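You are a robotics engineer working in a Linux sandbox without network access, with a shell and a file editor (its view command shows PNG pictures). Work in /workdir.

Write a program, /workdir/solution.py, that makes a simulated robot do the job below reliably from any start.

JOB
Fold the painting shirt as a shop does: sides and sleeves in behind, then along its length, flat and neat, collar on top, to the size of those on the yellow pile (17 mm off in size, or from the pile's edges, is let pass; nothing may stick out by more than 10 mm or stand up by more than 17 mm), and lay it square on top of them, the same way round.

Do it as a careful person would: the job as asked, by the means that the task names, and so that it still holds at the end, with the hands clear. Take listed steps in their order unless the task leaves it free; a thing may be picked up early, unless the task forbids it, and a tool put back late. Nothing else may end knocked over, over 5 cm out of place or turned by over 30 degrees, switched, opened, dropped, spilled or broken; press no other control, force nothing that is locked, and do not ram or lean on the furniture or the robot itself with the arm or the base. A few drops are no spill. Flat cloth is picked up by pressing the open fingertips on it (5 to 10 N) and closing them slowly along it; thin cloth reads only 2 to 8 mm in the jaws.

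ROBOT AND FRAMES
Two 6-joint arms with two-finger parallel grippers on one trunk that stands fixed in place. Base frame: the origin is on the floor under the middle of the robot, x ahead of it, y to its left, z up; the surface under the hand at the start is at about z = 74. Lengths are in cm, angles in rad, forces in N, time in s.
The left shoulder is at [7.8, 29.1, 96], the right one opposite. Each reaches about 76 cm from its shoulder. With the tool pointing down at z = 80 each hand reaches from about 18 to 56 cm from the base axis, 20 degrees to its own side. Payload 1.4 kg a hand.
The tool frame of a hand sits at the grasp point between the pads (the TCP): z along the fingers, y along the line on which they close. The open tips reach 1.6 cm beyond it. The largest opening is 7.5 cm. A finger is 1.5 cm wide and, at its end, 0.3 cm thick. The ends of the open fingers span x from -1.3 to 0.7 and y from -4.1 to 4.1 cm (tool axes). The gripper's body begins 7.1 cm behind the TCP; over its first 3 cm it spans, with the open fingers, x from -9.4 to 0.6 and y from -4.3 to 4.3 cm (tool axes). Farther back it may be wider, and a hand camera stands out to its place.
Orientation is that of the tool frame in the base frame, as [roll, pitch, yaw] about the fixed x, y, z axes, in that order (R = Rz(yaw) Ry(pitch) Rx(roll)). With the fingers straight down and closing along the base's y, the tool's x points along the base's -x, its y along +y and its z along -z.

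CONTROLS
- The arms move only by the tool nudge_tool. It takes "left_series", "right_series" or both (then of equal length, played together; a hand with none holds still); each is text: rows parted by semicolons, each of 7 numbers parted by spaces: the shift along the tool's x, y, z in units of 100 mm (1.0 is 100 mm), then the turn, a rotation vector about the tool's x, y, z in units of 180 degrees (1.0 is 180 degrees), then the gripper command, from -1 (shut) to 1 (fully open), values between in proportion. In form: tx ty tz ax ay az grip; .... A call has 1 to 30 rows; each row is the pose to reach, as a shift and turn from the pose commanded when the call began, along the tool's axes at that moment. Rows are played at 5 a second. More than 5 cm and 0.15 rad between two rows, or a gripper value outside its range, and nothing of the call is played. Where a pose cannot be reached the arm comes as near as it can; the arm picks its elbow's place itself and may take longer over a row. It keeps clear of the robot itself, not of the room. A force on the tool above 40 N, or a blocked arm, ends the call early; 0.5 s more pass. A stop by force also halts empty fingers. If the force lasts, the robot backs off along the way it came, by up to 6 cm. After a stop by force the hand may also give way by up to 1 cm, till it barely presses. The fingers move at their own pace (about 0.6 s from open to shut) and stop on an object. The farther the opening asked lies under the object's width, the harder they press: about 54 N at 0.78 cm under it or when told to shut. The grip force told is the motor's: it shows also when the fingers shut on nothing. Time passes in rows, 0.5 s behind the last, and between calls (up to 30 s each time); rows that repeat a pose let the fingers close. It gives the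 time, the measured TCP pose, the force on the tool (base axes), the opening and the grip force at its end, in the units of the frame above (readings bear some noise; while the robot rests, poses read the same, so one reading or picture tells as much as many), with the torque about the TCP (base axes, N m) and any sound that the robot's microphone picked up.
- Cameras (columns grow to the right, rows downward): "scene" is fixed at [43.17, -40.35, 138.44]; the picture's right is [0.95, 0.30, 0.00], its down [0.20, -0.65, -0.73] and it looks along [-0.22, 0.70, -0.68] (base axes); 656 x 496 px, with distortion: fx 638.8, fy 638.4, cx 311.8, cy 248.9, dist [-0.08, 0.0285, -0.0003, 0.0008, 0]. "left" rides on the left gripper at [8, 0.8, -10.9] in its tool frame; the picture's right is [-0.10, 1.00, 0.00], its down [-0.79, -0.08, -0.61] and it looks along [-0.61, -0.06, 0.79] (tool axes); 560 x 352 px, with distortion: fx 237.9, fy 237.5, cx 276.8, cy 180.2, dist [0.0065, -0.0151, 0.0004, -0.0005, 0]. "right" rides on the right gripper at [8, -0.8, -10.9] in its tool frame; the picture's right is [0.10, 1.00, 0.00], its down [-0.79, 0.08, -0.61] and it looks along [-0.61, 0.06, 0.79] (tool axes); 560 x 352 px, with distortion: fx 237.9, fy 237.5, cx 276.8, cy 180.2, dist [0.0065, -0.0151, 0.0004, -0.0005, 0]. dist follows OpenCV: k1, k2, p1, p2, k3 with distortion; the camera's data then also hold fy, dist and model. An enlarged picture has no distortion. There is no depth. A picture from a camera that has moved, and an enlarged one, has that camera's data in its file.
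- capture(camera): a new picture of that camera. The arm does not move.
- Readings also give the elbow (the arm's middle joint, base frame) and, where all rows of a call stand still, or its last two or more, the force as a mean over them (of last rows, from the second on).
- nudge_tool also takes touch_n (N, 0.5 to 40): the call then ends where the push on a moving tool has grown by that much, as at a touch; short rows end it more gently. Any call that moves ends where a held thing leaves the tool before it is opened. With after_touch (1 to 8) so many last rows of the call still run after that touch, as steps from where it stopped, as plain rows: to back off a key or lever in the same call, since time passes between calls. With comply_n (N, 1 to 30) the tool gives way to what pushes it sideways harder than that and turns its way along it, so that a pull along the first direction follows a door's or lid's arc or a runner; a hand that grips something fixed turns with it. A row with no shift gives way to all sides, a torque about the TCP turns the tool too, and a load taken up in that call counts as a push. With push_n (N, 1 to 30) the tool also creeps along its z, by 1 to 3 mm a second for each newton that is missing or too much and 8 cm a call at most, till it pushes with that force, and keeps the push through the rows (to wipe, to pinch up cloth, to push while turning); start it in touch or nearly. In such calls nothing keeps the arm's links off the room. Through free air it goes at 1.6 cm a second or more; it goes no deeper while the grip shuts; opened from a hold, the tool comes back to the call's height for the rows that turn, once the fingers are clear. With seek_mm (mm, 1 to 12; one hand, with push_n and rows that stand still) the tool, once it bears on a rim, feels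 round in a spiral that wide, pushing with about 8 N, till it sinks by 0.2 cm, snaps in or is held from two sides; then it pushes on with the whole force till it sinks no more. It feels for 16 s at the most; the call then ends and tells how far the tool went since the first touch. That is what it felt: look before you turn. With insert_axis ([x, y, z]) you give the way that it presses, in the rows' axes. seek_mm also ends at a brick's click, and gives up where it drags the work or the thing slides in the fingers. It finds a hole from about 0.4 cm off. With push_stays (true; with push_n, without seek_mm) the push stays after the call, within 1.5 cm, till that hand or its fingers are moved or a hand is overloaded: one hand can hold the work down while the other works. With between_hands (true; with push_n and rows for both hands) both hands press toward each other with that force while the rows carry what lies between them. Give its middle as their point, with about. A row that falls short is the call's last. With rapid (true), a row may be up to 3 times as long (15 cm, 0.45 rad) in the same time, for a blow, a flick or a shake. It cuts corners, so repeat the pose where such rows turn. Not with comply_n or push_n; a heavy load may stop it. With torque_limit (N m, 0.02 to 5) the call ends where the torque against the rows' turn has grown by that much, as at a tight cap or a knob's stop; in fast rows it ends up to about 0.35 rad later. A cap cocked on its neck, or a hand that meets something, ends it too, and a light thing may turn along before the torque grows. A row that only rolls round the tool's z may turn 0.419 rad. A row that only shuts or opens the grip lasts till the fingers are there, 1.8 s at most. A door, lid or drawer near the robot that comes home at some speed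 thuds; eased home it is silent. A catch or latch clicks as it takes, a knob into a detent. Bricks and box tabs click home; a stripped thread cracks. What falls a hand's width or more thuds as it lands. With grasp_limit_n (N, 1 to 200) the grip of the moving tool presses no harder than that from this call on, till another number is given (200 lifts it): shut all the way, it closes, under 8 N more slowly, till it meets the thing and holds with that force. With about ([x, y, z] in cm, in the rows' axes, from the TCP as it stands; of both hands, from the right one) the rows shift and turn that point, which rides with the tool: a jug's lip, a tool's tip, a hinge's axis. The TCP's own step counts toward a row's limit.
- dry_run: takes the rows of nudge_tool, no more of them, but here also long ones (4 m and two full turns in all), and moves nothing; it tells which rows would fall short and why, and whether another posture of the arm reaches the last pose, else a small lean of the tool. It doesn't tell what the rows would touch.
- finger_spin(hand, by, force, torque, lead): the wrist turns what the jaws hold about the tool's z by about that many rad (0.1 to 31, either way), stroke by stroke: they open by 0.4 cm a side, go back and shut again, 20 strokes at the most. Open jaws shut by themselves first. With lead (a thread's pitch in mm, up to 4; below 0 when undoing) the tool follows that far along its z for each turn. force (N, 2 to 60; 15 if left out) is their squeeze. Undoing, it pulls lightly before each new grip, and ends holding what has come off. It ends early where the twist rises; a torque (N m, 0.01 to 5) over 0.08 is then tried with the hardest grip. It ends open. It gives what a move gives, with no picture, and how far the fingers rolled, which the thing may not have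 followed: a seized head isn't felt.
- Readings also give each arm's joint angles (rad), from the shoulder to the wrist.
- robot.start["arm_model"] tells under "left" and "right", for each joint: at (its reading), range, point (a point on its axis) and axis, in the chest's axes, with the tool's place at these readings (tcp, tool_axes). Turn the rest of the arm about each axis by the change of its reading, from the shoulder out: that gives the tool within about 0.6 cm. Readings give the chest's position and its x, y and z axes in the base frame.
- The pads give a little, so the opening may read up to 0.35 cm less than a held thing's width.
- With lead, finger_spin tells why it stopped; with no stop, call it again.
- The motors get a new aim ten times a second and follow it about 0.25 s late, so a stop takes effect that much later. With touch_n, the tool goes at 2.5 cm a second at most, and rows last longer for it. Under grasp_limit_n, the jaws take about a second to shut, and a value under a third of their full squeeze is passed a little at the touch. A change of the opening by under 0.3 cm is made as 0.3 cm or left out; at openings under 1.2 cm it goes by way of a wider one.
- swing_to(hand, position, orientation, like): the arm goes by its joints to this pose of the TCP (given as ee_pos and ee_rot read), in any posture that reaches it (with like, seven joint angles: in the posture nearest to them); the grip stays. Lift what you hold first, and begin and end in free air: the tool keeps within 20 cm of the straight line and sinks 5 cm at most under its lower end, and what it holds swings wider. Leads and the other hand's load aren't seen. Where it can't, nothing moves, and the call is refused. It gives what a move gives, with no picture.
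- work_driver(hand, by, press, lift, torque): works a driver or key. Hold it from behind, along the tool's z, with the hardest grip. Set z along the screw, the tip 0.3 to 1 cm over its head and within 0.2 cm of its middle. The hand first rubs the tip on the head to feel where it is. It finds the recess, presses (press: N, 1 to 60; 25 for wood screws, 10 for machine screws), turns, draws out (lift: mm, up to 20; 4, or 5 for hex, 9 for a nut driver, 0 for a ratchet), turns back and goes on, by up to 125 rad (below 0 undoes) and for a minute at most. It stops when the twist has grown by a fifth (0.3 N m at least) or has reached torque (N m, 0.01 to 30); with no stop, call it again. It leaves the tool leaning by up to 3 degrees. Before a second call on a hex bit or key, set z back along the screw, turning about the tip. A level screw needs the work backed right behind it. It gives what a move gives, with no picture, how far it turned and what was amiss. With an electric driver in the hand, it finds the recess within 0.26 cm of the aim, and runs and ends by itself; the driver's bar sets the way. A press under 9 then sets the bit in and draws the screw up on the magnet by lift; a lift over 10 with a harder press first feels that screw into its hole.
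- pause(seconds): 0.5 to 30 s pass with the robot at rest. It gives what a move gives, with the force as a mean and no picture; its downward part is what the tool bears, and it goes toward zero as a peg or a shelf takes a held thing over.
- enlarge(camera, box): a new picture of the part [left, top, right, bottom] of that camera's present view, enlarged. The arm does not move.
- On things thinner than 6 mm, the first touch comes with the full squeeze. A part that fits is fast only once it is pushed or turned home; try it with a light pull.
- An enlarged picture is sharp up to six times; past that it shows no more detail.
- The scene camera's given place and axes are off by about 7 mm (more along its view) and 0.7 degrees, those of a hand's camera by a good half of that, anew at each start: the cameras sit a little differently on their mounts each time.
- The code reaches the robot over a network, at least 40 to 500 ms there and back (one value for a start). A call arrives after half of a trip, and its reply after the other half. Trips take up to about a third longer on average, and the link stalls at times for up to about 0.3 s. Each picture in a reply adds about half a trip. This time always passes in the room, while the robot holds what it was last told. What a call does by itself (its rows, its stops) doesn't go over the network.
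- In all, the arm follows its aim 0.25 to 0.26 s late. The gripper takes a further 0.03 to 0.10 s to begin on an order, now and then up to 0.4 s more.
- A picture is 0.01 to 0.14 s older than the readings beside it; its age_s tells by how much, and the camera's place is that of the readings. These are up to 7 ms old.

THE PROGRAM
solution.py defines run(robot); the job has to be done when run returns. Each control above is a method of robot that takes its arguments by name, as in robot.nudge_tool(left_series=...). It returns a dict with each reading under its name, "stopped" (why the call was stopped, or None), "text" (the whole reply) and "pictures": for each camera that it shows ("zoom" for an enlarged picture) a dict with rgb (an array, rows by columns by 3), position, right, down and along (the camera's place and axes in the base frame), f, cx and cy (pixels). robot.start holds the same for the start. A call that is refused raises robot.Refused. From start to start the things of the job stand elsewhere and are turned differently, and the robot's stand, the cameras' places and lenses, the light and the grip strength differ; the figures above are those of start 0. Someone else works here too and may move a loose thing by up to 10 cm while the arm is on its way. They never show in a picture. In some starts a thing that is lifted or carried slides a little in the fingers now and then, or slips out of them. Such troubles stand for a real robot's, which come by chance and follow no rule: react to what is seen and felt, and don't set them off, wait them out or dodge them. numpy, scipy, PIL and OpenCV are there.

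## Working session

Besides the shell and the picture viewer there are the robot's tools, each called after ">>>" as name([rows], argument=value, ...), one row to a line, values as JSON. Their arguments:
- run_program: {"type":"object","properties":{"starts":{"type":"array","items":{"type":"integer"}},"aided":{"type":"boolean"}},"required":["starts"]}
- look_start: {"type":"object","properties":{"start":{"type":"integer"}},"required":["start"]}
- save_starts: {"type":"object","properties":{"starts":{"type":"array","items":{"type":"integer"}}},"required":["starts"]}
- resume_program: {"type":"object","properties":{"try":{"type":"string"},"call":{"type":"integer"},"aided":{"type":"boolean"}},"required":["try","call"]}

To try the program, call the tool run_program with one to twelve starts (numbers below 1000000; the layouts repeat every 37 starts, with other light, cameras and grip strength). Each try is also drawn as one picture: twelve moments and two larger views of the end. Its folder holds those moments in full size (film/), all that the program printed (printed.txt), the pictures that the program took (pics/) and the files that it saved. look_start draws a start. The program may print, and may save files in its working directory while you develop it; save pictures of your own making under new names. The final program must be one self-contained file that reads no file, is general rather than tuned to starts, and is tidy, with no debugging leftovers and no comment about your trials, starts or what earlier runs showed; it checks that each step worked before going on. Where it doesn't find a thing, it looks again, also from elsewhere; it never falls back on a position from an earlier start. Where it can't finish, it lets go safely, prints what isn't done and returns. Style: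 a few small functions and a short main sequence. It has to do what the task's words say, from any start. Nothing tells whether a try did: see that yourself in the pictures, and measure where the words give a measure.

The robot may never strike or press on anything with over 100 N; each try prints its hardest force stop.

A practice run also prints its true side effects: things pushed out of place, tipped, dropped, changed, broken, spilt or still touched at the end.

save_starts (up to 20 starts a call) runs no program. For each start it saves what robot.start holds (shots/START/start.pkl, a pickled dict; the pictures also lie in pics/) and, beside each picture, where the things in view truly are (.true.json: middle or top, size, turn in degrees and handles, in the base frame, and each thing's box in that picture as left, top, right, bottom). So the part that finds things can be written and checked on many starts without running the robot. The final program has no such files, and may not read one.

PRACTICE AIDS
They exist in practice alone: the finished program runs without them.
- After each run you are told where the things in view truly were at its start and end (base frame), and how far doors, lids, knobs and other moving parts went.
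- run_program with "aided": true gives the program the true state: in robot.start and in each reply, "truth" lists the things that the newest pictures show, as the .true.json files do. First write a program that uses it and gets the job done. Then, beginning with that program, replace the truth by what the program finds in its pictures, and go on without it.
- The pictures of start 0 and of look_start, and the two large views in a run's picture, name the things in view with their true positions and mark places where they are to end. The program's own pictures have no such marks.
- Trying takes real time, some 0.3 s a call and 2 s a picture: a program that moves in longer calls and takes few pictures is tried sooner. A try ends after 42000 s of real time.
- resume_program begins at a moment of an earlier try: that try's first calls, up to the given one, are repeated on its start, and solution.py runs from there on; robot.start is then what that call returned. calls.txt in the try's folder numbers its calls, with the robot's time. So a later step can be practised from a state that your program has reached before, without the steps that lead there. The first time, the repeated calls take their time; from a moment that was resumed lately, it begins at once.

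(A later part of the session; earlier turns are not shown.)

View /workdir/pics/ALL.png

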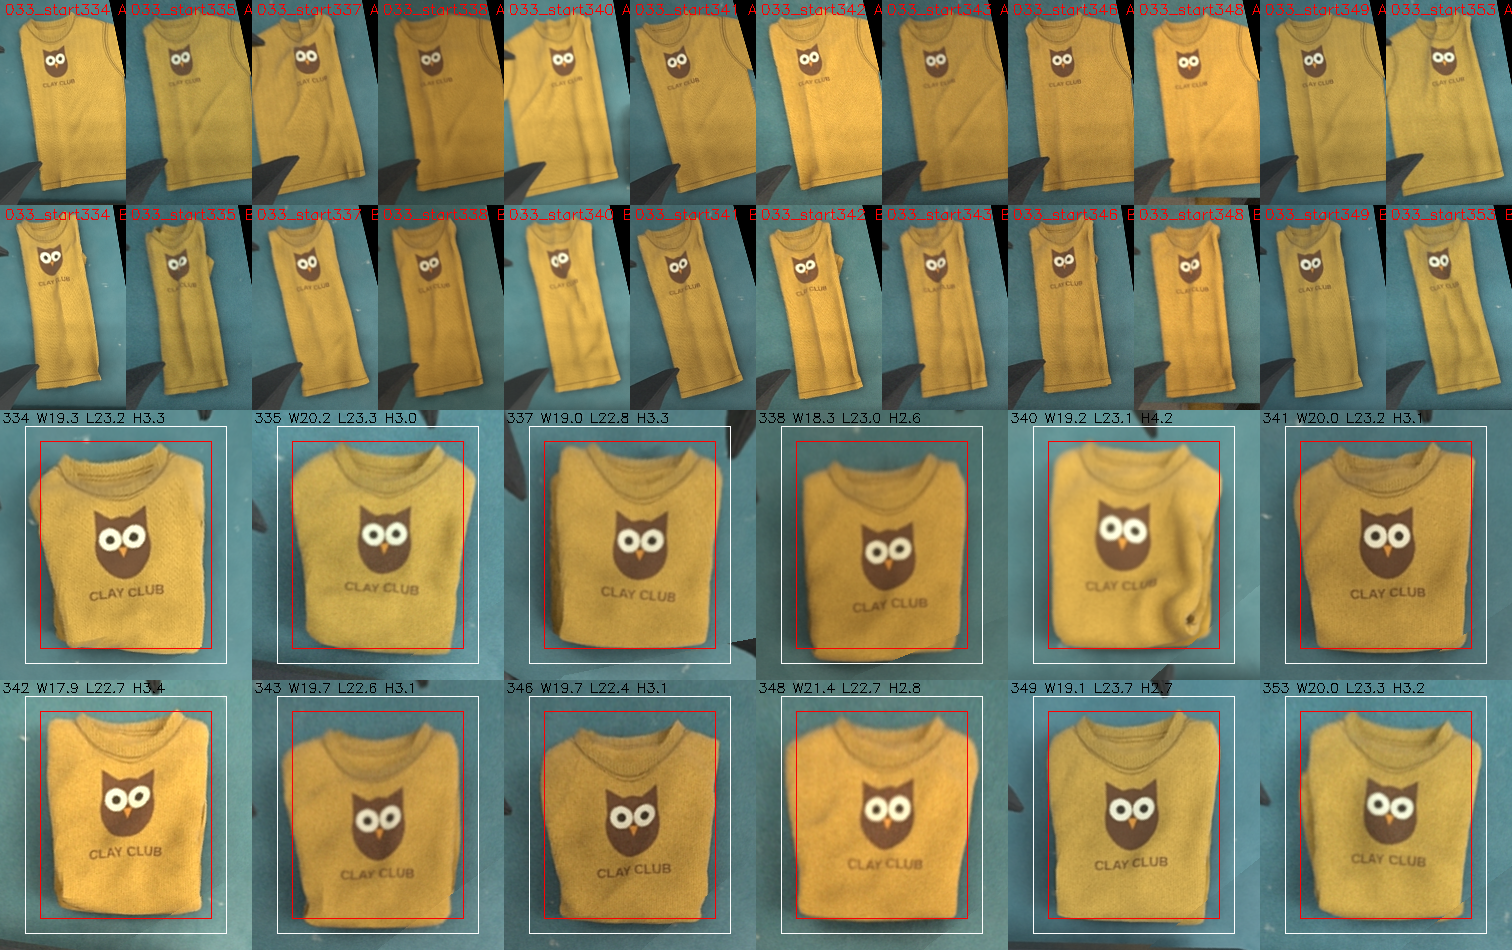

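```bash
cd /workdir && wc -l src/*.py && cat src/core.py && cat build.py
```

```text
  403 src/core.py
   51 src/dbg.py
   11 src/e1.py
  246 src/job.py
   36 src/main.py
  254 src/plan.py
  191 src/see.py
 1192 total
"""Fold the painting shirt as a shop does and lay it on the yellow pile.

The shirt stays face up. Each side is lifted by its crease, so that it hangs down and ends behind.
The narrow shirt is then lifted by its middle and laid, doubled, on the pile. If both hands do not
reach the pile, it is slid nearer for this and back afterwards. Lengths are in cm.
"""
import re
from contextlib import contextmanager
from copy import copy
from itertools import product

import cv2
import numpy as np
from scipy import ndimage as ndi
from scipy.optimize import least_squares
from scipy.spatial.transform import Rotation

TABLE = 74.0
CLOTH = 74.25
UP = np.array([0.0, 0.0, 1.0])
TIP = np.array([0.2, 0.0, 1.6])     # between the fingertips, in tool axes
OPEN = 7.5
EMPTY = 0.1     # shut jaws that read less than this hold nothing
JOINTS = [0, 1, 3, 4, 5, 6]
STIFFNESS = np.array([260, 260, 200, 45, 28, 28]) * 100.0     # N cm per rad
DEGREE = np.radians(1)
# An arm's errors: joint offsets, its mount, its camera's mount, and each joint's share of its lag.
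USUAL_ERRORS = np.r_[np.zeros(10), -0.6 * DEGREE, np.zeros(7), [0.3] * 6]
ERROR_SPREAD = np.r_[DEGREE * np.array([0.5, 0.7, 0.6, 2.5, 1.5, 2]), 0.7, 0.4, 0.4,
                     DEGREE * np.array([0.4, 0.6, 0.1]), [0.3] * 3, [0.3 * DEGREE] * 3, [0.2] * 6]
PARKED = np.array([-0.3, -0.1, 1.9, 1.1, 1.57, 0.0])
# Half outline of the spread shirt: (from the hem, from the centre line).
HALF = np.array([(0, 16.65), (26.4, 16.65), (24.8, 20.7), (33.9, 26.1), (41, 14.5),
                 (44.2, 6.4), (45.2, 5.4), (44, 3.5), (43.5, 0)])
OUTLINE = np.r_[HALF, (HALF[:-1] * [1, -1])[::-1]]
EYES = np.array([32.7, 0.0])
# Outline of a folded shirt of the pile, from its middle, and the heights at which such outlines lie.
HALF_FOLDED = np.array([(-11, 2), (-10.6, 7.6), (-9.8, 8.4), (-3, 8.9), (8.1, 9.05), (9.2, 7.9),
                        (9.8, 6), (11, 4.9), (10, 3), (9.7, 0)])
FOLDED = np.r_[HALF_FOLDED, (HALF_FOLDED[:-1] * [1, -1])[::-1]]
PILE_HALF = np.array([11.4, 9.4])
FOLDED_EYES = np.array([-0.45, 0.25])
# Where the hands' cameras look at the spread shirt from: (back, outward, up, wrist roll).
OUTLOOKS = ((15, 14, 40, -1.4), (6, 8, 36, -1.7), (20, 6, 30, -0.4), (22, -4, 34, 0.7), (14, -18, 30, -0.6),
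            (10, 0, 26, 0.9), (2, 4, 34, 1.7), (18, 14, 44, 1.4), (10, 18, 27, 1.7))
LAYERS = (75.2, 77.3, 79.6)
PILE_SEARCH = np.array([(38, -40, TABLE), (52, -25, TABLE), (40, 35, TABLE)])
# The side creases, from the centre line at the hem and at the shoulder; the cross crease, from the hem.
FIRST_CREASE, SECOND_CREASE, CROSS_CREASE = (9.3, 8.6), (8.3, 7.7), 21.7
# Where the folded shirt is pressed flat, from its middle.
PAT_SPOTS = ((5, 4.8), (5, -4.8), (0, -4.8), (0, 4.8), (-5, 4.8), (-5, -4.8), (-9.7, -4.8), (-9.7, 4.8),
             (-7.5, 5.3), (-2.5, 5.5), (2.5, 5.5), (7, 5.5), (6, 0), (1, 0), (7, -5.5), (2.5, -5.5), (-2.5, -5.5), (-7.5, -5.3))
TOLERANCE = 1.7


class Failed(Exception):
    """A step could not be done."""


# ---------------------------------------------------------------- geometry

def turn(vector):
    return cv2.Rodrigues(np.asarray(vector, float))[0]


def turn_vector(matrix):
    return Rotation.from_matrix(matrix).as_rotvec()


def unit(vector):
    return vector / np.linalg.norm(vector, axis=-1, keepdims=True)


def heading(angle):
    return np.array([np.cos(angle), np.sin(angle), 0.0])


class Frame:
    """A place on the table: u points toward the collar, v to the left of it."""

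    def __init__(self, x, y, angle):
        self.origin = np.array([x, y, TABLE])
        self.angle = angle
        self.u, self.v = heading(angle), heading(angle + np.pi / 2)

    def at(self, a, b, height=0.0):
        return self.origin + a * self.u + b * self.v + height * UP

    def local(self, points):
        return (points - self.origin) @ np.array([self.u, self.v]).T

    def moved(self, a, b, angle=0.0):
        return Frame(*self.at(a, b)[:2], self.angle + angle)

    def way_to(self, other):
        return np.r_[self.local(other.origin), other.angle - self.angle]

    def values(self):
        return [*self.origin[:2], self.angle]


def outside(points, polygon):
    """Signed distance of each point from a clockwise polygon; outside is positive."""
    sides = np.roll(polygon, -1, 0) - polygon
    rel = points[:, None] - polygon
    share = np.clip((rel * sides).sum(2) / (sides * sides).sum(1), 0, 1)
    gap = rel - share[..., None] * sides
    length = np.linalg.norm(gap, axis=2)
    i, k = np.arange(len(points)), length.argmin(1)
    return length[i, k] * np.sign(gap[i, k, 1] * sides[k, 0] - gap[i, k, 0] * sides[k, 1])


def minimise(miss, seed, low, high):
    """Least squares within bounds; miss takes a stack of trial values."""
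    def slope(x):
        values = miss(x + 1e-6 * np.eye(len(x) + 1, len(x)))
        return (values[:-1] - values[-1]).T / 1e-6
    return least_squares(lambda x: miss(x[None])[0], np.clip(seed, low + 1e-3, high - 1e-3), slope,
                         (low, high), max_nfev=40, ftol=1e-3, xtol=1e-5).x


# -------------------------------------------------------------------- arms

class Arm:
    """Kinematics of one arm, with the errors of its joints, its mount and its camera's mount."""

    def __init__(self, name, start):
        model = start["arm_model"][name]
        self.name, self.side = name, 1 if name == "left" else -1
        chest = np.array(start["chest position"])
        self.zero = np.array(model["at"])[JOINTS]
        self.low, self.high = np.array(model["range"])[JOINTS].T
        self.points = np.array(model["point"])[JOINTS] + chest
        self.axes = np.array([unit(a) for a in np.array(model["axis"])[JOINTS]])
        self.tool = Rotation.from_matrix(np.array(model["tool_axes"]).T).as_matrix()
        self.tip = np.array(model["tcp"]) + chest + self.tool @ TIP
        self.errors = USUAL_ERRORS
        self.read(start)
        self.aim, self.opening = self.joints, OPEN
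        tip, axes = self.forward(self.joints)
        eye, view = given_pose(start["pictures"][name])
        self.eye, self.view = axes.T @ (eye - tip), axes.T @ view

    def read(self, reply):
        self.joints = np.array(reply[self.name + "_joint angles"])[JOINTS]
        self.force = np.array(reply[self.name + "_ft_force"])
        self.width = reply[self.name + "_grip_width"]

    def chain(self, joints, errors):
        """Fingertips, tool axes and a point on each joint, for one posture or a stack of them."""
        angles = (joints + errors[:6] - self.zero)[..., None, None]
        cross = np.cross(np.eye(3), self.axes[:, None])
        spins = np.eye(3) + np.sin(angles) * cross + (1 - np.cos(angles)) * (cross @ cross)
        rot, points = turn(errors[9:12]), [self.points[0] + errors[6:9] + 0 * angles[..., 0, 0, :]]
        for i, link in enumerate(np.diff(np.r_[self.points, [self.tip]], axis=0)):
            rot = rot @ spins[..., i, :, :]
            points.append(points[-1] + rot @ link)
        return points[-1], rot @ self.tool, np.stack(points, axis=-2)

    def forward(self, joints):
        """The fingertips and the tool's axes, as the robot reads them."""
        return self.chain(joints, 0 * self.errors)[:2]

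    def true(self, joints):
        """The fingertips and the tool's axes, as they truly are."""
        return self.chain(joints, self.errors)[:2]

    def pose(self):
        return self.true(self.joints + self.errors[18:] * (self.aim - self.joints))

    def rows_between(self, first, second):
        (p, a), (q, b) = self.forward(first), self.forward(second)
        return 1 + int(max(np.linalg.norm(q - p) / 4.5, np.linalg.norm(turn_vector(a.T @ b)) / 0.14))

    def camera(self, joints, errors):
        tip, axes = self.chain(joints, errors)[:2]
        return tip + axes @ (self.eye + errors[12:15]), axes @ turn(errors[15:18]) @ self.view

    def solve(self, tip, axes, seed):
        """The joint readings that truly give this pose, as nearly as the arm can."""
        def miss(joints):
            at, rot = self.true(joints)
            return np.c_[at - tip, 6 * (rot - axes).reshape(-1, 9)]
        return minimise(miss, seed, self.low + 0.005, self.high - 0.005)

    def shifted(self, joints, shift):
        tip, axes = self.true(joints)
        return self.solve(tip + shift, axes, joints)

    def pressing(self, joints, force):
        """The aim that makes the soft joints press straight down with this force."""
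        levers = (self.forward(joints + 1e-6 * np.eye(6))[0] - self.forward(joints)[0])[:, 2] / 1e-6
        return np.clip(joints - force * levers / STIFFNESS, self.low + 0.005, self.high - 0.005)

    def solve_view(self, eye, target, roll):
        """Joint readings that put the camera near eye, with target above the fingers."""
        def miss(joints):
            at, view = self.camera(joints, self.errors)
            sight = view @ unit(np.array([0, -0.36, 1.0]))
            return np.c_[at - eye, 100 * (sight - unit(target - at)), 4 * (joints[:, 5] - roll)]
        return minimise(miss, [0.3, 0.3, 1.4, 1.2, 1.5, roll], self.low + 0.06, self.high - 0.06)

    def solve_top_view(self, target, bearing, height):
        """Joint readings that put the camera over target, the fingers pointing along bearing."""
        def miss(joints):
            at, view = self.camera(joints, self.errors)
            sight = view @ unit(np.array([0, -0.28, 1.0]))
            return np.c_[(at - target - height * UP) * [0.5, 0.5, 1], 100 * (sight - unit(target - at)),
                         40 * view[..., 0] @ heading(bearing), 60 * np.maximum(0.5 - joints[:, 2], 0)]
        away = target - self.points[0]
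        seed = [-self.side * np.arctan2(away[1], away[0]), 0.3, 1.2, 0.6, 1.57, 0]
        return minimise(miss, seed, self.low + 0.06, self.high - 0.06)


def hand_axes(yaw, lean=0.0, tilt=0.0):
    """Fingers down, the camera looking along yaw; leant that way, then tilted to its left."""
    return turn(UP * yaw) @ turn([tilt, 0, 0]) @ turn([0, -lean, 0]) @ np.diag([-1.0, 1.0, -1.0])


class Rig:
    """Both arms, moved by the true poses of their fingertips."""

    def __init__(self, robot):
        self.robot = robot
        self.left, self.right = self.arms = [Arm(name, robot.start) for name in ("left", "right")]
        self.pile = self.scene = None

    def take(self, reply, moved):
        """Note the readings; gives why the move ended early, if it did."""
        for arm in self.arms:
            arm.read(reply)
        self.t = reply["t"]  #DEBUG
        why = reply["stopped"] or ("out of reach" if "out of reach" in reply["text"] else None)
        if why:
            print("STOP", why[:90], [(a.width, a.force.tolist()) for a in moved])  #DEBUG
            for arm in moved:
                arm.aim = arm.joints
        return why

    def swing(self, arm, joints):
        tip, axes = arm.forward(joints)
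        reply = self.robot.swing_to(
            hand=arm.name, position=(tip - axes @ TIP).tolist(),
            orientation=Rotation.from_matrix(axes).as_euler("xyz").tolist(),
            like=np.insert(joints, 2, 0.0).tolist())
        arm.aim = joints
        if self.take(reply, [arm]):
            raise Failed("the %s arm was stopped on its way" % arm.name)

    def series(self, arm, rows):
        tip0, axes0 = arm.forward(arm.aim)
        text = []
        for *joints, opening in rows:
            tip, axes = arm.forward(joints)
            shift = axes0.T @ (tip - axes @ TIP - tip0) + TIP
            row = [*shift / 10, *turn_vector(axes0.T @ axes) / np.pi, 2 * opening / OPEN - 1]
            text.append(" ".join("%.5f" % value for value in row))
        return "; ".join(text)

    def play(self, rows, false_alarms=4):
        """Play {arm: [(joints, opening), ...]}, adding rows where a step is too long."""
        full = {arm: [np.r_[arm.aim, arm.opening]] for arm in rows}
        for step in zip(*rows.values()):
            count = max(arm.rows_between(full[arm][-1][:6], row[0]) for arm, row in zip(rows, step))
            for arm, row in zip(rows, step):
                full[arm].extend(np.linspace(full[arm][-1], np.r_[row], count + 1)[1:])
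        for first in range(1, len(full[arm]), 30):
            part = {arm: full[arm][first:first + 30] for arm in rows}
            reply = self.robot.nudge_tool(**{arm.name + "_series": self.series(arm, part[arm]) for arm in rows})
            for arm in rows:
                arm.aim, arm.opening = part[arm][-1][:6], part[arm][-1][6]
            why = self.take(reply, rows)
            if why and false_alarms and "left the tool" in why and min(arm.width for arm in rows) > EMPTY:
                done = first + int(re.search(r"row (\d+)|$", why)[1] or len(part[arm])) - 1
                return self.play({arm: [(row[:6], row[6]) for row in full[arm][done:]] for arm in rows}, false_alarms - 1)
            if why:
                raise Failed("a move ended early: " + why)


# ------------------------------------------------------------------ vision

def given_pose(picture):
    axes = np.array([picture["right"], picture["down"], picture["along"]]).T
    return np.array(picture["position"], float), Rotation.from_matrix(axes).as_matrix()


def rays(picture, pixels):
    if not len(pixels):
        return np.zeros((0, 3))
    lens = np.array([[picture["f"], 0, picture["cx"]],
                     [0, picture.get("fy", picture["f"]), picture["cy"]], [0, 0, 1]])
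    flat = cv2.undistortPoints(np.asarray(pixels, float).reshape(-1, 1, 2), lens,
                               np.array(picture.get("dist", np.zeros(5)), float))[:, 0]
    return np.c_[flat, np.ones(len(flat))]


def on_plane(sights, camera, height):
    eye, view = camera
    world = sights @ view.T
    return eye + world * ((height - eye[2]) / np.minimum(world[:, 2], -1e-3))[:, None]


def colours(picture):
    """Masks of the yellow cloth and of the table, and how yellow each pixel is."""
    red, green, blue = cv2.split(cv2.GaussianBlur(picture["rgb"].astype(np.float32), (0, 0), 0.8))
    warmth = (red - blue) / (red + blue + 10)
    cloth = ndi.binary_dilation((warmth > 0.2) & (green > 1.3 * blue), iterations=2) & (warmth > 0.1)
    table = (red < 0.85 * green) & (red < 0.85 * blue) & (green > 35)
    return ndi.binary_opening(cloth, iterations=2), table, red - blue


def edge_sights(picture):
    """Lines of sight to where yellow cloth borders on the table."""
    cloth, table, yellow = colours(picture)
    row, col = np.nonzero(cloth & ~ndi.binary_erosion(cloth, border_value=1))
    slope = np.gradient(cv2.GaussianBlur(cloth.astype(np.float32), (0, 0), 2))
    out = -np.array([slope[0][row, col], slope[1][row, col]])
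    out /= np.linalg.norm(out, axis=0) + 1e-9
    at = np.array([row, col], float)
    keep = np.all([ndi.map_coordinates(table, at + d * out, order=0) for d in (4, 6)], axis=0)
    at, out = at[:, keep], out[:, keep]
    across = at[..., None] + out[..., None] * np.arange(-3, 3.1, 0.5)
    level = ndi.map_coordinates(yellow, across, order=1, mode="nearest")
    level = np.clip((level - level[:, -1:]) / (level[:, :1] - level[:, -1:] + 1e-6), 0, 1)
    return rays(picture, (at + (level.sum(1) / 2 - 3.25) * out)[::-1].T)


def eye_sights(picture):
    """Lines of sight to what is white within yellow cloth: the eyes of the printed owl."""
    red, green, blue = cv2.split(picture["rgb"].astype(np.float32))
    inside = ndi.binary_erosion(ndi.binary_fill_holes(colours(picture)[0]), iterations=4)
    around = cv2.medianBlur(picture["rgb"], 41)
    row, col = np.nonzero(inside & (blue > 0.62 * red) & (green > around[..., 1]) & (blue > 1.6 * around[..., 2]))
    return rays(picture, np.c_[col, row])


def fingertip_sights(pictures):
    """Lines of sight to the two open fingertips: what stays dark in all of a hand's pictures."""
    light = cv2.GaussianBlur(np.mean([p["rgb"][..., 1] for p in pictures], axis=0), (0, 0), 0.7)
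    cx, cy, f = (pictures[0][key] for key in ("cx", "cy", "f"))
    tips = []
    for side in (-1, 1):
        left, top = int(cx + side * 0.27 * f) - 35, int(cy - 0.13 * f) - 35
        window = light[top:top + 80, left:left + 70]
        labels = ndi.label(window < (np.median(window[:10]) + np.percentile(window, 5)) / 2)[0]
        row, col = np.nonzero(labels == np.bincount(labels[-1])[1:].argmax() + 1)
        tips.append((left + col[row <= row.min() + 2].mean(), top + row.min() - 0.5))
    return rays(pictures[0], tips)


class View:
    """A picture from a hand's camera, with the arm's posture."""

    def __init__(self, rig, arm):
        self.picture = rig.robot.capture(camera=arm.name)["pictures"][arm.name]
        self.arm, self.joints, self.lag = arm, arm.joints, arm.aim - arm.joints
        self.edges, self.eyes = edge_sights(self.picture), eye_sights(self.picture)

    def camera(self, errors=None):
        errors = self.arm.errors if errors is None else errors
        return self.arm.camera(self.joints + errors[18:] * self.lag, errors)


def scene_masks(rig):
    return colours(rig.robot.capture(camera="scene")["pictures"]["scene"])[:2]


def disturbed(rig):
    """Whether the fixed camera shows bare table where cloth lay at the last look."""
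    bared = ndi.binary_erosion(rig.scene[0] & scene_masks(rig)[1], iterations=2).sum()
    print('changed', bared)  #DEBUG
    return bared > 300


def thin(items, count):
    return items[::max(1, len(items) // count)]


def edge_points(views, height):
    return np.concatenate([on_plane(view.edges[::2], view.camera(), height) for view in views])


def eye_points(views, height, near, within=5):
    """The points of the owl's eyes, if they show near this place."""
    points = np.concatenate([on_plane(view.eyes, view.camera(), height) for view in views])
    points = points[np.linalg.norm((points - near)[:, :2], axis=1) < within]
    return points if len(points) > 30 else None


def robust_fit(terms, guess, spread, scales):
    """Gauss-Newton over terms (indices, function), held to guess by spread; outliers fade out."""
    x = np.array(guess, float)
    for scale in scales:
        normal, pull = np.eye(len(x)), (guess - x) / spread
        for index, function in terms:
            miss = function(x[index])
            slope = np.array([function(x[index] + nudge) - miss
                              for nudge in np.diag(spread[index] * 1e-5)]) / 1e-5
            weighted = slope / (1 + (miss / scale) ** 2) / scale ** 2
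            normal[np.ix_(index, index)] += weighted @ slope.T
            pull[index] -= weighted @ miss
        x += spread * np.linalg.solve(normal, pull)
    return x
"build.py parts... [state.pkl]: joins src parts into solution.py"
import sys,pickle,json,numpy as np
out=''
for p in sys.argv[1:]:
    if p.endswith('.pkl'): out+='\nSTATE=%r\n'%open(p,'rb').read()
    elif '=' in p: out+='\n'+p+'\n'
    else: out+=open(f'/workdir/src/{p}.py').read()
open('/workdir/solution.py','w').write(out)
```

```bash
cd /workdir && cat src/job.py
```

```text
# ----------------------------------------------------------------- folding

def crease_line(place, side, crease):
    """The line that lies so far from the shirt's middle at its hem and at its shoulder."""
    return place.moved(21.3, side * np.mean(crease), side * (crease[1] - crease[0]) / 42)


def side_holds(rig):
    return [grips for a in (V['span'], -V['span']) for grips in either_way({rig.left: (a, 0), rig.right: (-a, 0)})]


def first_side(rig, shirt):
    """The side away from the pile, unless the other one is much easier to reach, now or afterwards."""
    def effort(side):
        crease = crease_line(shirt.place, side, FIRST_CREASE)
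        miss = holds(rig, line(crease.origin, crease.angle), side_holds(rig))[0][2]
        aside = abs(work_place(shirt.place, side).at(21.5, 0)[1] - 8)
        return miss + 0.2 * aside + 1.5 * (side * rig.pile.origin[1] > 0)
    return min((1, -1), key=effort)


def work_place(place, side):
    """Where the first fold lays the shirt down, so that both hands reach it well afterwards."""
    middle, angle = place.at(21.5, 0), np.clip(place.angle, 0.17, 0.26)
    x = max(middle[0] - 4, min(middle[0], 43))
    goal = Frame(x, 9 - 2 * side + 0.8 * (x - 43), angle).moved(-21.5, 0)
    drag = min(side * (goal.at(a, 0) - place.at(a, 0))[1] for a in (0, 43))
    return Frame(goal.origin[0], goal.origin[1] + side * max(0, -drag), angle)


def carry(rig, path):
    """Carry the pinched cloth along the path; if it leaves a hand, lay it back the way it came."""
    try:
        follow(rig, path[1:])
        print('held', [(a.width, (a.pose()[0] - a.true(a.aim)[0]).round(1).tolist()) for a in rig.arms])  #DEBUG
        check_hold(rig)
    except Failed:
        reached = np.argmin([sum(np.linalg.norm(postures[arm] - arm.joints) for arm in postures) for postures in path])
        follow(rig, path[max(reached, 1):0:-1])
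        raise


def tuck_side(rig, start, end, side):
    """Lift the shirt by a crease, so that the side hangs down, and lay it over that side."""
    drag, h = V['drag'][TAG[0] == 'B'], V['high']
    keys = [line(start.origin, start.angle)]
    keys += [line(place.at(0, -side * inward, height), place.angle, -side * tilt, taut=1) for place, inward, height, tilt in (
        (start, 2, 5, 0), (start, 11, h - 2, 0), (end, h - 2, h, 0), (end, h - 2.5, 14.5, 0), (end, *V['low'], 0.14),
        (end, -drag, 1.2, 0.2), (end, -drag - 2, 4, 0.2), (end, -drag - 2, 10, 0.1))]
    counts = [2, 4, 2 + int(np.linalg.norm((keys[3] - keys[2])[:3]) / 4), 1, 6, 3, 2, 2]
    path = plan(rig, between(keys, counts), side_holds(rig))
    pinch(rig, path[0], V['sw'], 8, 0.15)
    carry(rig, path[:-4])
    release(rig, path[-5:], 2.5)


def fold_side(rig, shirt, side, crease):
    for _ in range(3):
        goal = shirt.place if shirt.folds else work_place(shirt.place, side)
        if attempt(rig, tuck_side, crease_line(shirt.place, side, crease), crease_line(goal, side, crease), side):
            return measure_shirt(rig, Shirt(goal.moved(0, side * 4.5), {**shirt.folds, side: np.array(crease)}))
        shirt = measure_shirt(rig, shirt)
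        find_pile(rig, shirt)
    raise Failed("a side could not be folded in")


def cross_grips(rig):
    return {rig.left: (-V['cg'], 0.82, 0), rig.right: (V['cg'], -0.52, 0)}


def across(place, a, height, tilt):
    return line(place.at(a, 0, height), place.angle - np.pi / 2, tilt, taut=0.7)


def cramped(pile):
    """From 0 to 1: how little room the hands have between the pile and the trunk."""
    return np.clip((35.5 - pile.origin[0]) / 6, 0, 1)


def laying_keys(pile):
    """From high over the pile's collar down to its near edge, and away."""
    end = np.array([-8.9, 6.2, 0.4]) + cramped(pile) * np.array([1.1, 2.5, -0.4])
    low = np.array([-2.8, 9.7, 0.4]) + cramped(pile) * np.array([0, 1, -0.2])
    keys = [(10, 27.5, 0.55), (9.5, 25, 0.55), low, end, end + [-0.7, 3, -0.1], (-7, 14.2, end[2])]
    return [across(pile, *key) for key in keys]


def lift_doubled(rig, shirt):
    """Lift the narrow shirt by its middle, until it hangs double, and bring it over the pile."""
    left, right = shirt.folds[1], shirt.folds[-1]
    crease = shirt.place.moved(CROSS_CREASE, (left - right).mean() / 2, np.diff(left - right)[0] / 86)
    keys = [line(crease.origin, crease.angle - np.pi / 2), across(crease, 0.8, 4, 0), across(crease, 6, 22, 0.44),
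            across(crease, 6, 27.5, 0.55), laying_keys(rig.pile)[0]]
    path = plan(rig, between(keys, [2, 5, 2, 10]), [cross_grips(rig)])
    pinch(rig, path[0], 7.3, 10, 0.45)
    carry(rig, path)


def owl_on_pile(rig, height, within):
    """Where on the pile the right hand's camera sees the owl's eyes, if it does."""
    view = View(rig, rig.right)
    keep(rig, [view], rig.pile.origin, 'L')  #DEBUG
    eyes = eye_points([view], height, rig.pile.origin, within)
    print('owl', eyes is not None and np.r_[rig.pile.local(eyes).mean(0), rig.pile.local(eyes)[:, 1].std()].round(1))  #DEBUG
    return None if eyes is None else rig.pile.local(eyes)


def pile_was_moved(rig):
    """With the shirt hanging over it: whether the pile has left its place, which is then corrected."""
    eyes = owl_on_pile(rig, LAYERS[1] + 0.5, 14)
    if eyes is None or np.linalg.norm(eyes.mean(0) - FOLDED_EYES) < 3:
        return False
    rig.pile = rig.pile.moved(*eyes.mean(0) - FOLDED_EYES)
    return True


def lies_well(rig):
    """Whether the owl on the shirt, which is still held, lies spread out in the middle of the pile."""
    eyes = owl_on_pile(rig, LAYERS[2] + 0.6, 8)
    return eyes is not None and eyes[:, 1].std() > 1.2 and all(abs(eyes.mean(0) + [0.6, 0.3]) < [2.8, 1.7])


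def laying_path(rig, shirt):
    """The way down onto the pile and the way off it."""
    skew = 0.015 + 0.01 * next(iter(shirt.folds))     # the shoulder that was folded first spreads more
    path = plan(rig, between(laying_keys(rig.pile.moved(0, 0, -skew)), [3, 6, 3, 2, 2]), [cross_grips(rig)])
    return path[:-4], path[-5:]


def drape(rig, shirt):
    """Fold the shirt along its length and lay it on the pile; if it comes to lie badly, lay it anew."""
    down, away = laying_path(rig, shirt)
    lift_doubled(rig, shirt)
    for last in (False, False, True):
        if pile_was_moved(rig):
            down, away = laying_path(rig, shirt)
        follow(rig, down)
        if last or lies_well(rig):
            break
        follow(rig, down[-2::-1])
    release(rig, away, 3)


def fold_onto_pile(rig, shirt):
    for _ in range(3):
        for _ in range(2):
            slide_pile(rig, shirt, within_reach(rig))
        TAG[0] = 'N'; save(rig, shirt=(shirt.place.values(), shirt.folds)); TAG[0] = 'L'  #DEBUG
        if attempt(rig, drape, shirt):
            return
        shirt = measure_shirt(rig, shirt)
        find_pile(rig, shirt)
    raise Failed("the shirt could not be laid on the pile")


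def pat(rig):
    """Press the folded shirt flat with the open fingertips, spot by spot."""
    arm = nearer_arm(rig, rig.pile.origin)
    spots = [line(rig.pile.at(a, b, 5), rig.pile.angle) for a, b in PAT_SPOTS]
    path = plan(rig, spots, either_way({arm: (0, 0)}), level=True)
    approach(rig, {arm: arm.true(path[0][arm])}, path[0], 5)
    rows = []
    for touch in path:
        above, near, down = shifted(touch, 5.5 * UP), shifted(touch, 1.5 * UP), {arm: arm.pressing(touch[arm], 5)}
        rows += [above, above, near, touch, down, down, near, above, above]
    follow(rig, rows + [shifted(path[-1], 11 * UP)], 5)


def inspect(rig):
    """Look whether the shirt lies face up on the pile and keeps to its edges."""
    views = look_down(rig, [nearer_arm(rig, rig.pile.origin)], rig.pile.at(0, 0, 5), (0.7, -0.7))
    if eye_points(views, LAYERS[2] + 0.6, rig.pile.origin, 4) is None:
        raise Failed("the shirt does not lie face up in the middle of the pile")
    points = rig.pile.local(edge_points(views, LAYERS[2]))
    beyond = (abs(points) - PILE_HALF).max(1)
    print('inspect', np.percentile(beyond[beyond < 4], [90, 98, 100]).round(1))  #DEBUG
    if np.sum((beyond > TOLERANCE) & (beyond < 4)) > 10:
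        raise Failed("the shirt reaches too far over the pile's edge")


# ---------------------------------------------------------------- the pile

def within_reach(rig):
    """Among the places to which the pile can be slid sideways, a near one that both hands reach well."""
    def effort(place):
        trial, keys = copy(rig), laying_keys(place)
        trial.pile = place
        high, low = (first_postures(trial, cross_grips(rig), keys[i])[1] for i in (0, 3))
        way = np.linalg.norm(place.origin - rig.pile.origin)
        return 2 * high + low + 0.4 * cramped(place) + 0.03 * way + 0.4 * (way > 0)

    inward = -np.sign(rig.pile.origin[1])
    arcs = [(inward * way, way * curve * DEGREE) for way in np.arange(4, abs(rig.pile.origin[1]) - 20, 3)
            for curve in np.linspace(-2.2, 2.2, 9)]
    places = [rig.pile.moved(-way * np.sin(swing / 2), way * np.cos(swing / 2), swing) for way, swing in arcs]
    return min([rig.pile] + [place for place in places if abs(place.origin[1]) < 36 and abs(place.angle - 0.15) < 0.3], key=effort)


def push_pile(rig, goal):
    """Push the pile's lowest shirt to goal with the open fingers, along an arc."""
    now, arm = rig.pile, nearer_arm(rig, rig.pile.origin)
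    way = goal.origin - now.origin
    length = np.linalg.norm(way)
    swing = np.clip(goal.angle - now.angle, -2.7 * DEGREE * length, 2.7 * DEGREE * length)
    face = min(range(4), key=lambda face: way @ heading(now.angle + swing / 2 + face * np.pi / 2))
    edge = PILE_HALF[face % 2] + 0.4

    def row(share, gap, height):
        middle = now.origin + share * way + share * (1 - share) * swing / 2 * np.cross(way, UP)
        place = Frame(*middle[:2], now.angle + share * swing + face * np.pi / 2)
        return line(place.at(edge + gap, 0, height), place.angle)

    rows = [row(0, 3.5, 9), row(0, 3.5, 5), row(0, 3.5, 1.6), row(0, 2, 1.3), row(0, 1, 1.3),
            *[row(share, 0, 0.9) for share in np.linspace(0, 1, 2 + int(length / 1.2))],
            row(1, 0, 0.9), row(1, 3, 1), row(1, 4, 6), row(1, 4, 14)]
    rig.pile = None
    try:
        path = plan(rig, rows, [{arm: (0, -0.25, 0)}], level=True)
        approach(rig, {arm: arm.true(path[0][arm])}, path[0], OPEN)
        follow(rig, path[:2], OPEN)
        if disturbed(rig):
            raise Failed("something was moved")
        sag = 0
        for first in range(2, len(path), 3):
            sag = max(sag - 0.2, arm.true(arm.aim)[0][2] - arm.pose()[0][2])
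            follow(rig, [shifted(postures, sag * UP) for postures in path[first:first + 3]], OPEN)
            print('pz %.1f %.0f' % (arm.pose()[0][2] - TABLE, arm.force[2]))  #DEBUG
    finally:
        rig.pile = goal


def slide_pile(rig, shirt, goal):
    """Unless the pile is near goal, push it there and look where it has got to."""
    if np.linalg.norm(goal.origin - rig.pile.origin) > 2.9:
        print('push to', fmt(goal.values()))  #DEBUG
        attempt(rig, push_pile, goal)
        find_pile(rig, shirt)


def put_pile_back(rig, shirt, home):
    for _ in range(3):
        slide_pile(rig, shirt, home)
    if np.linalg.norm(home.origin - rig.pile.origin) > 4.5:
        raise Failed("the pile is not back in its place")
```

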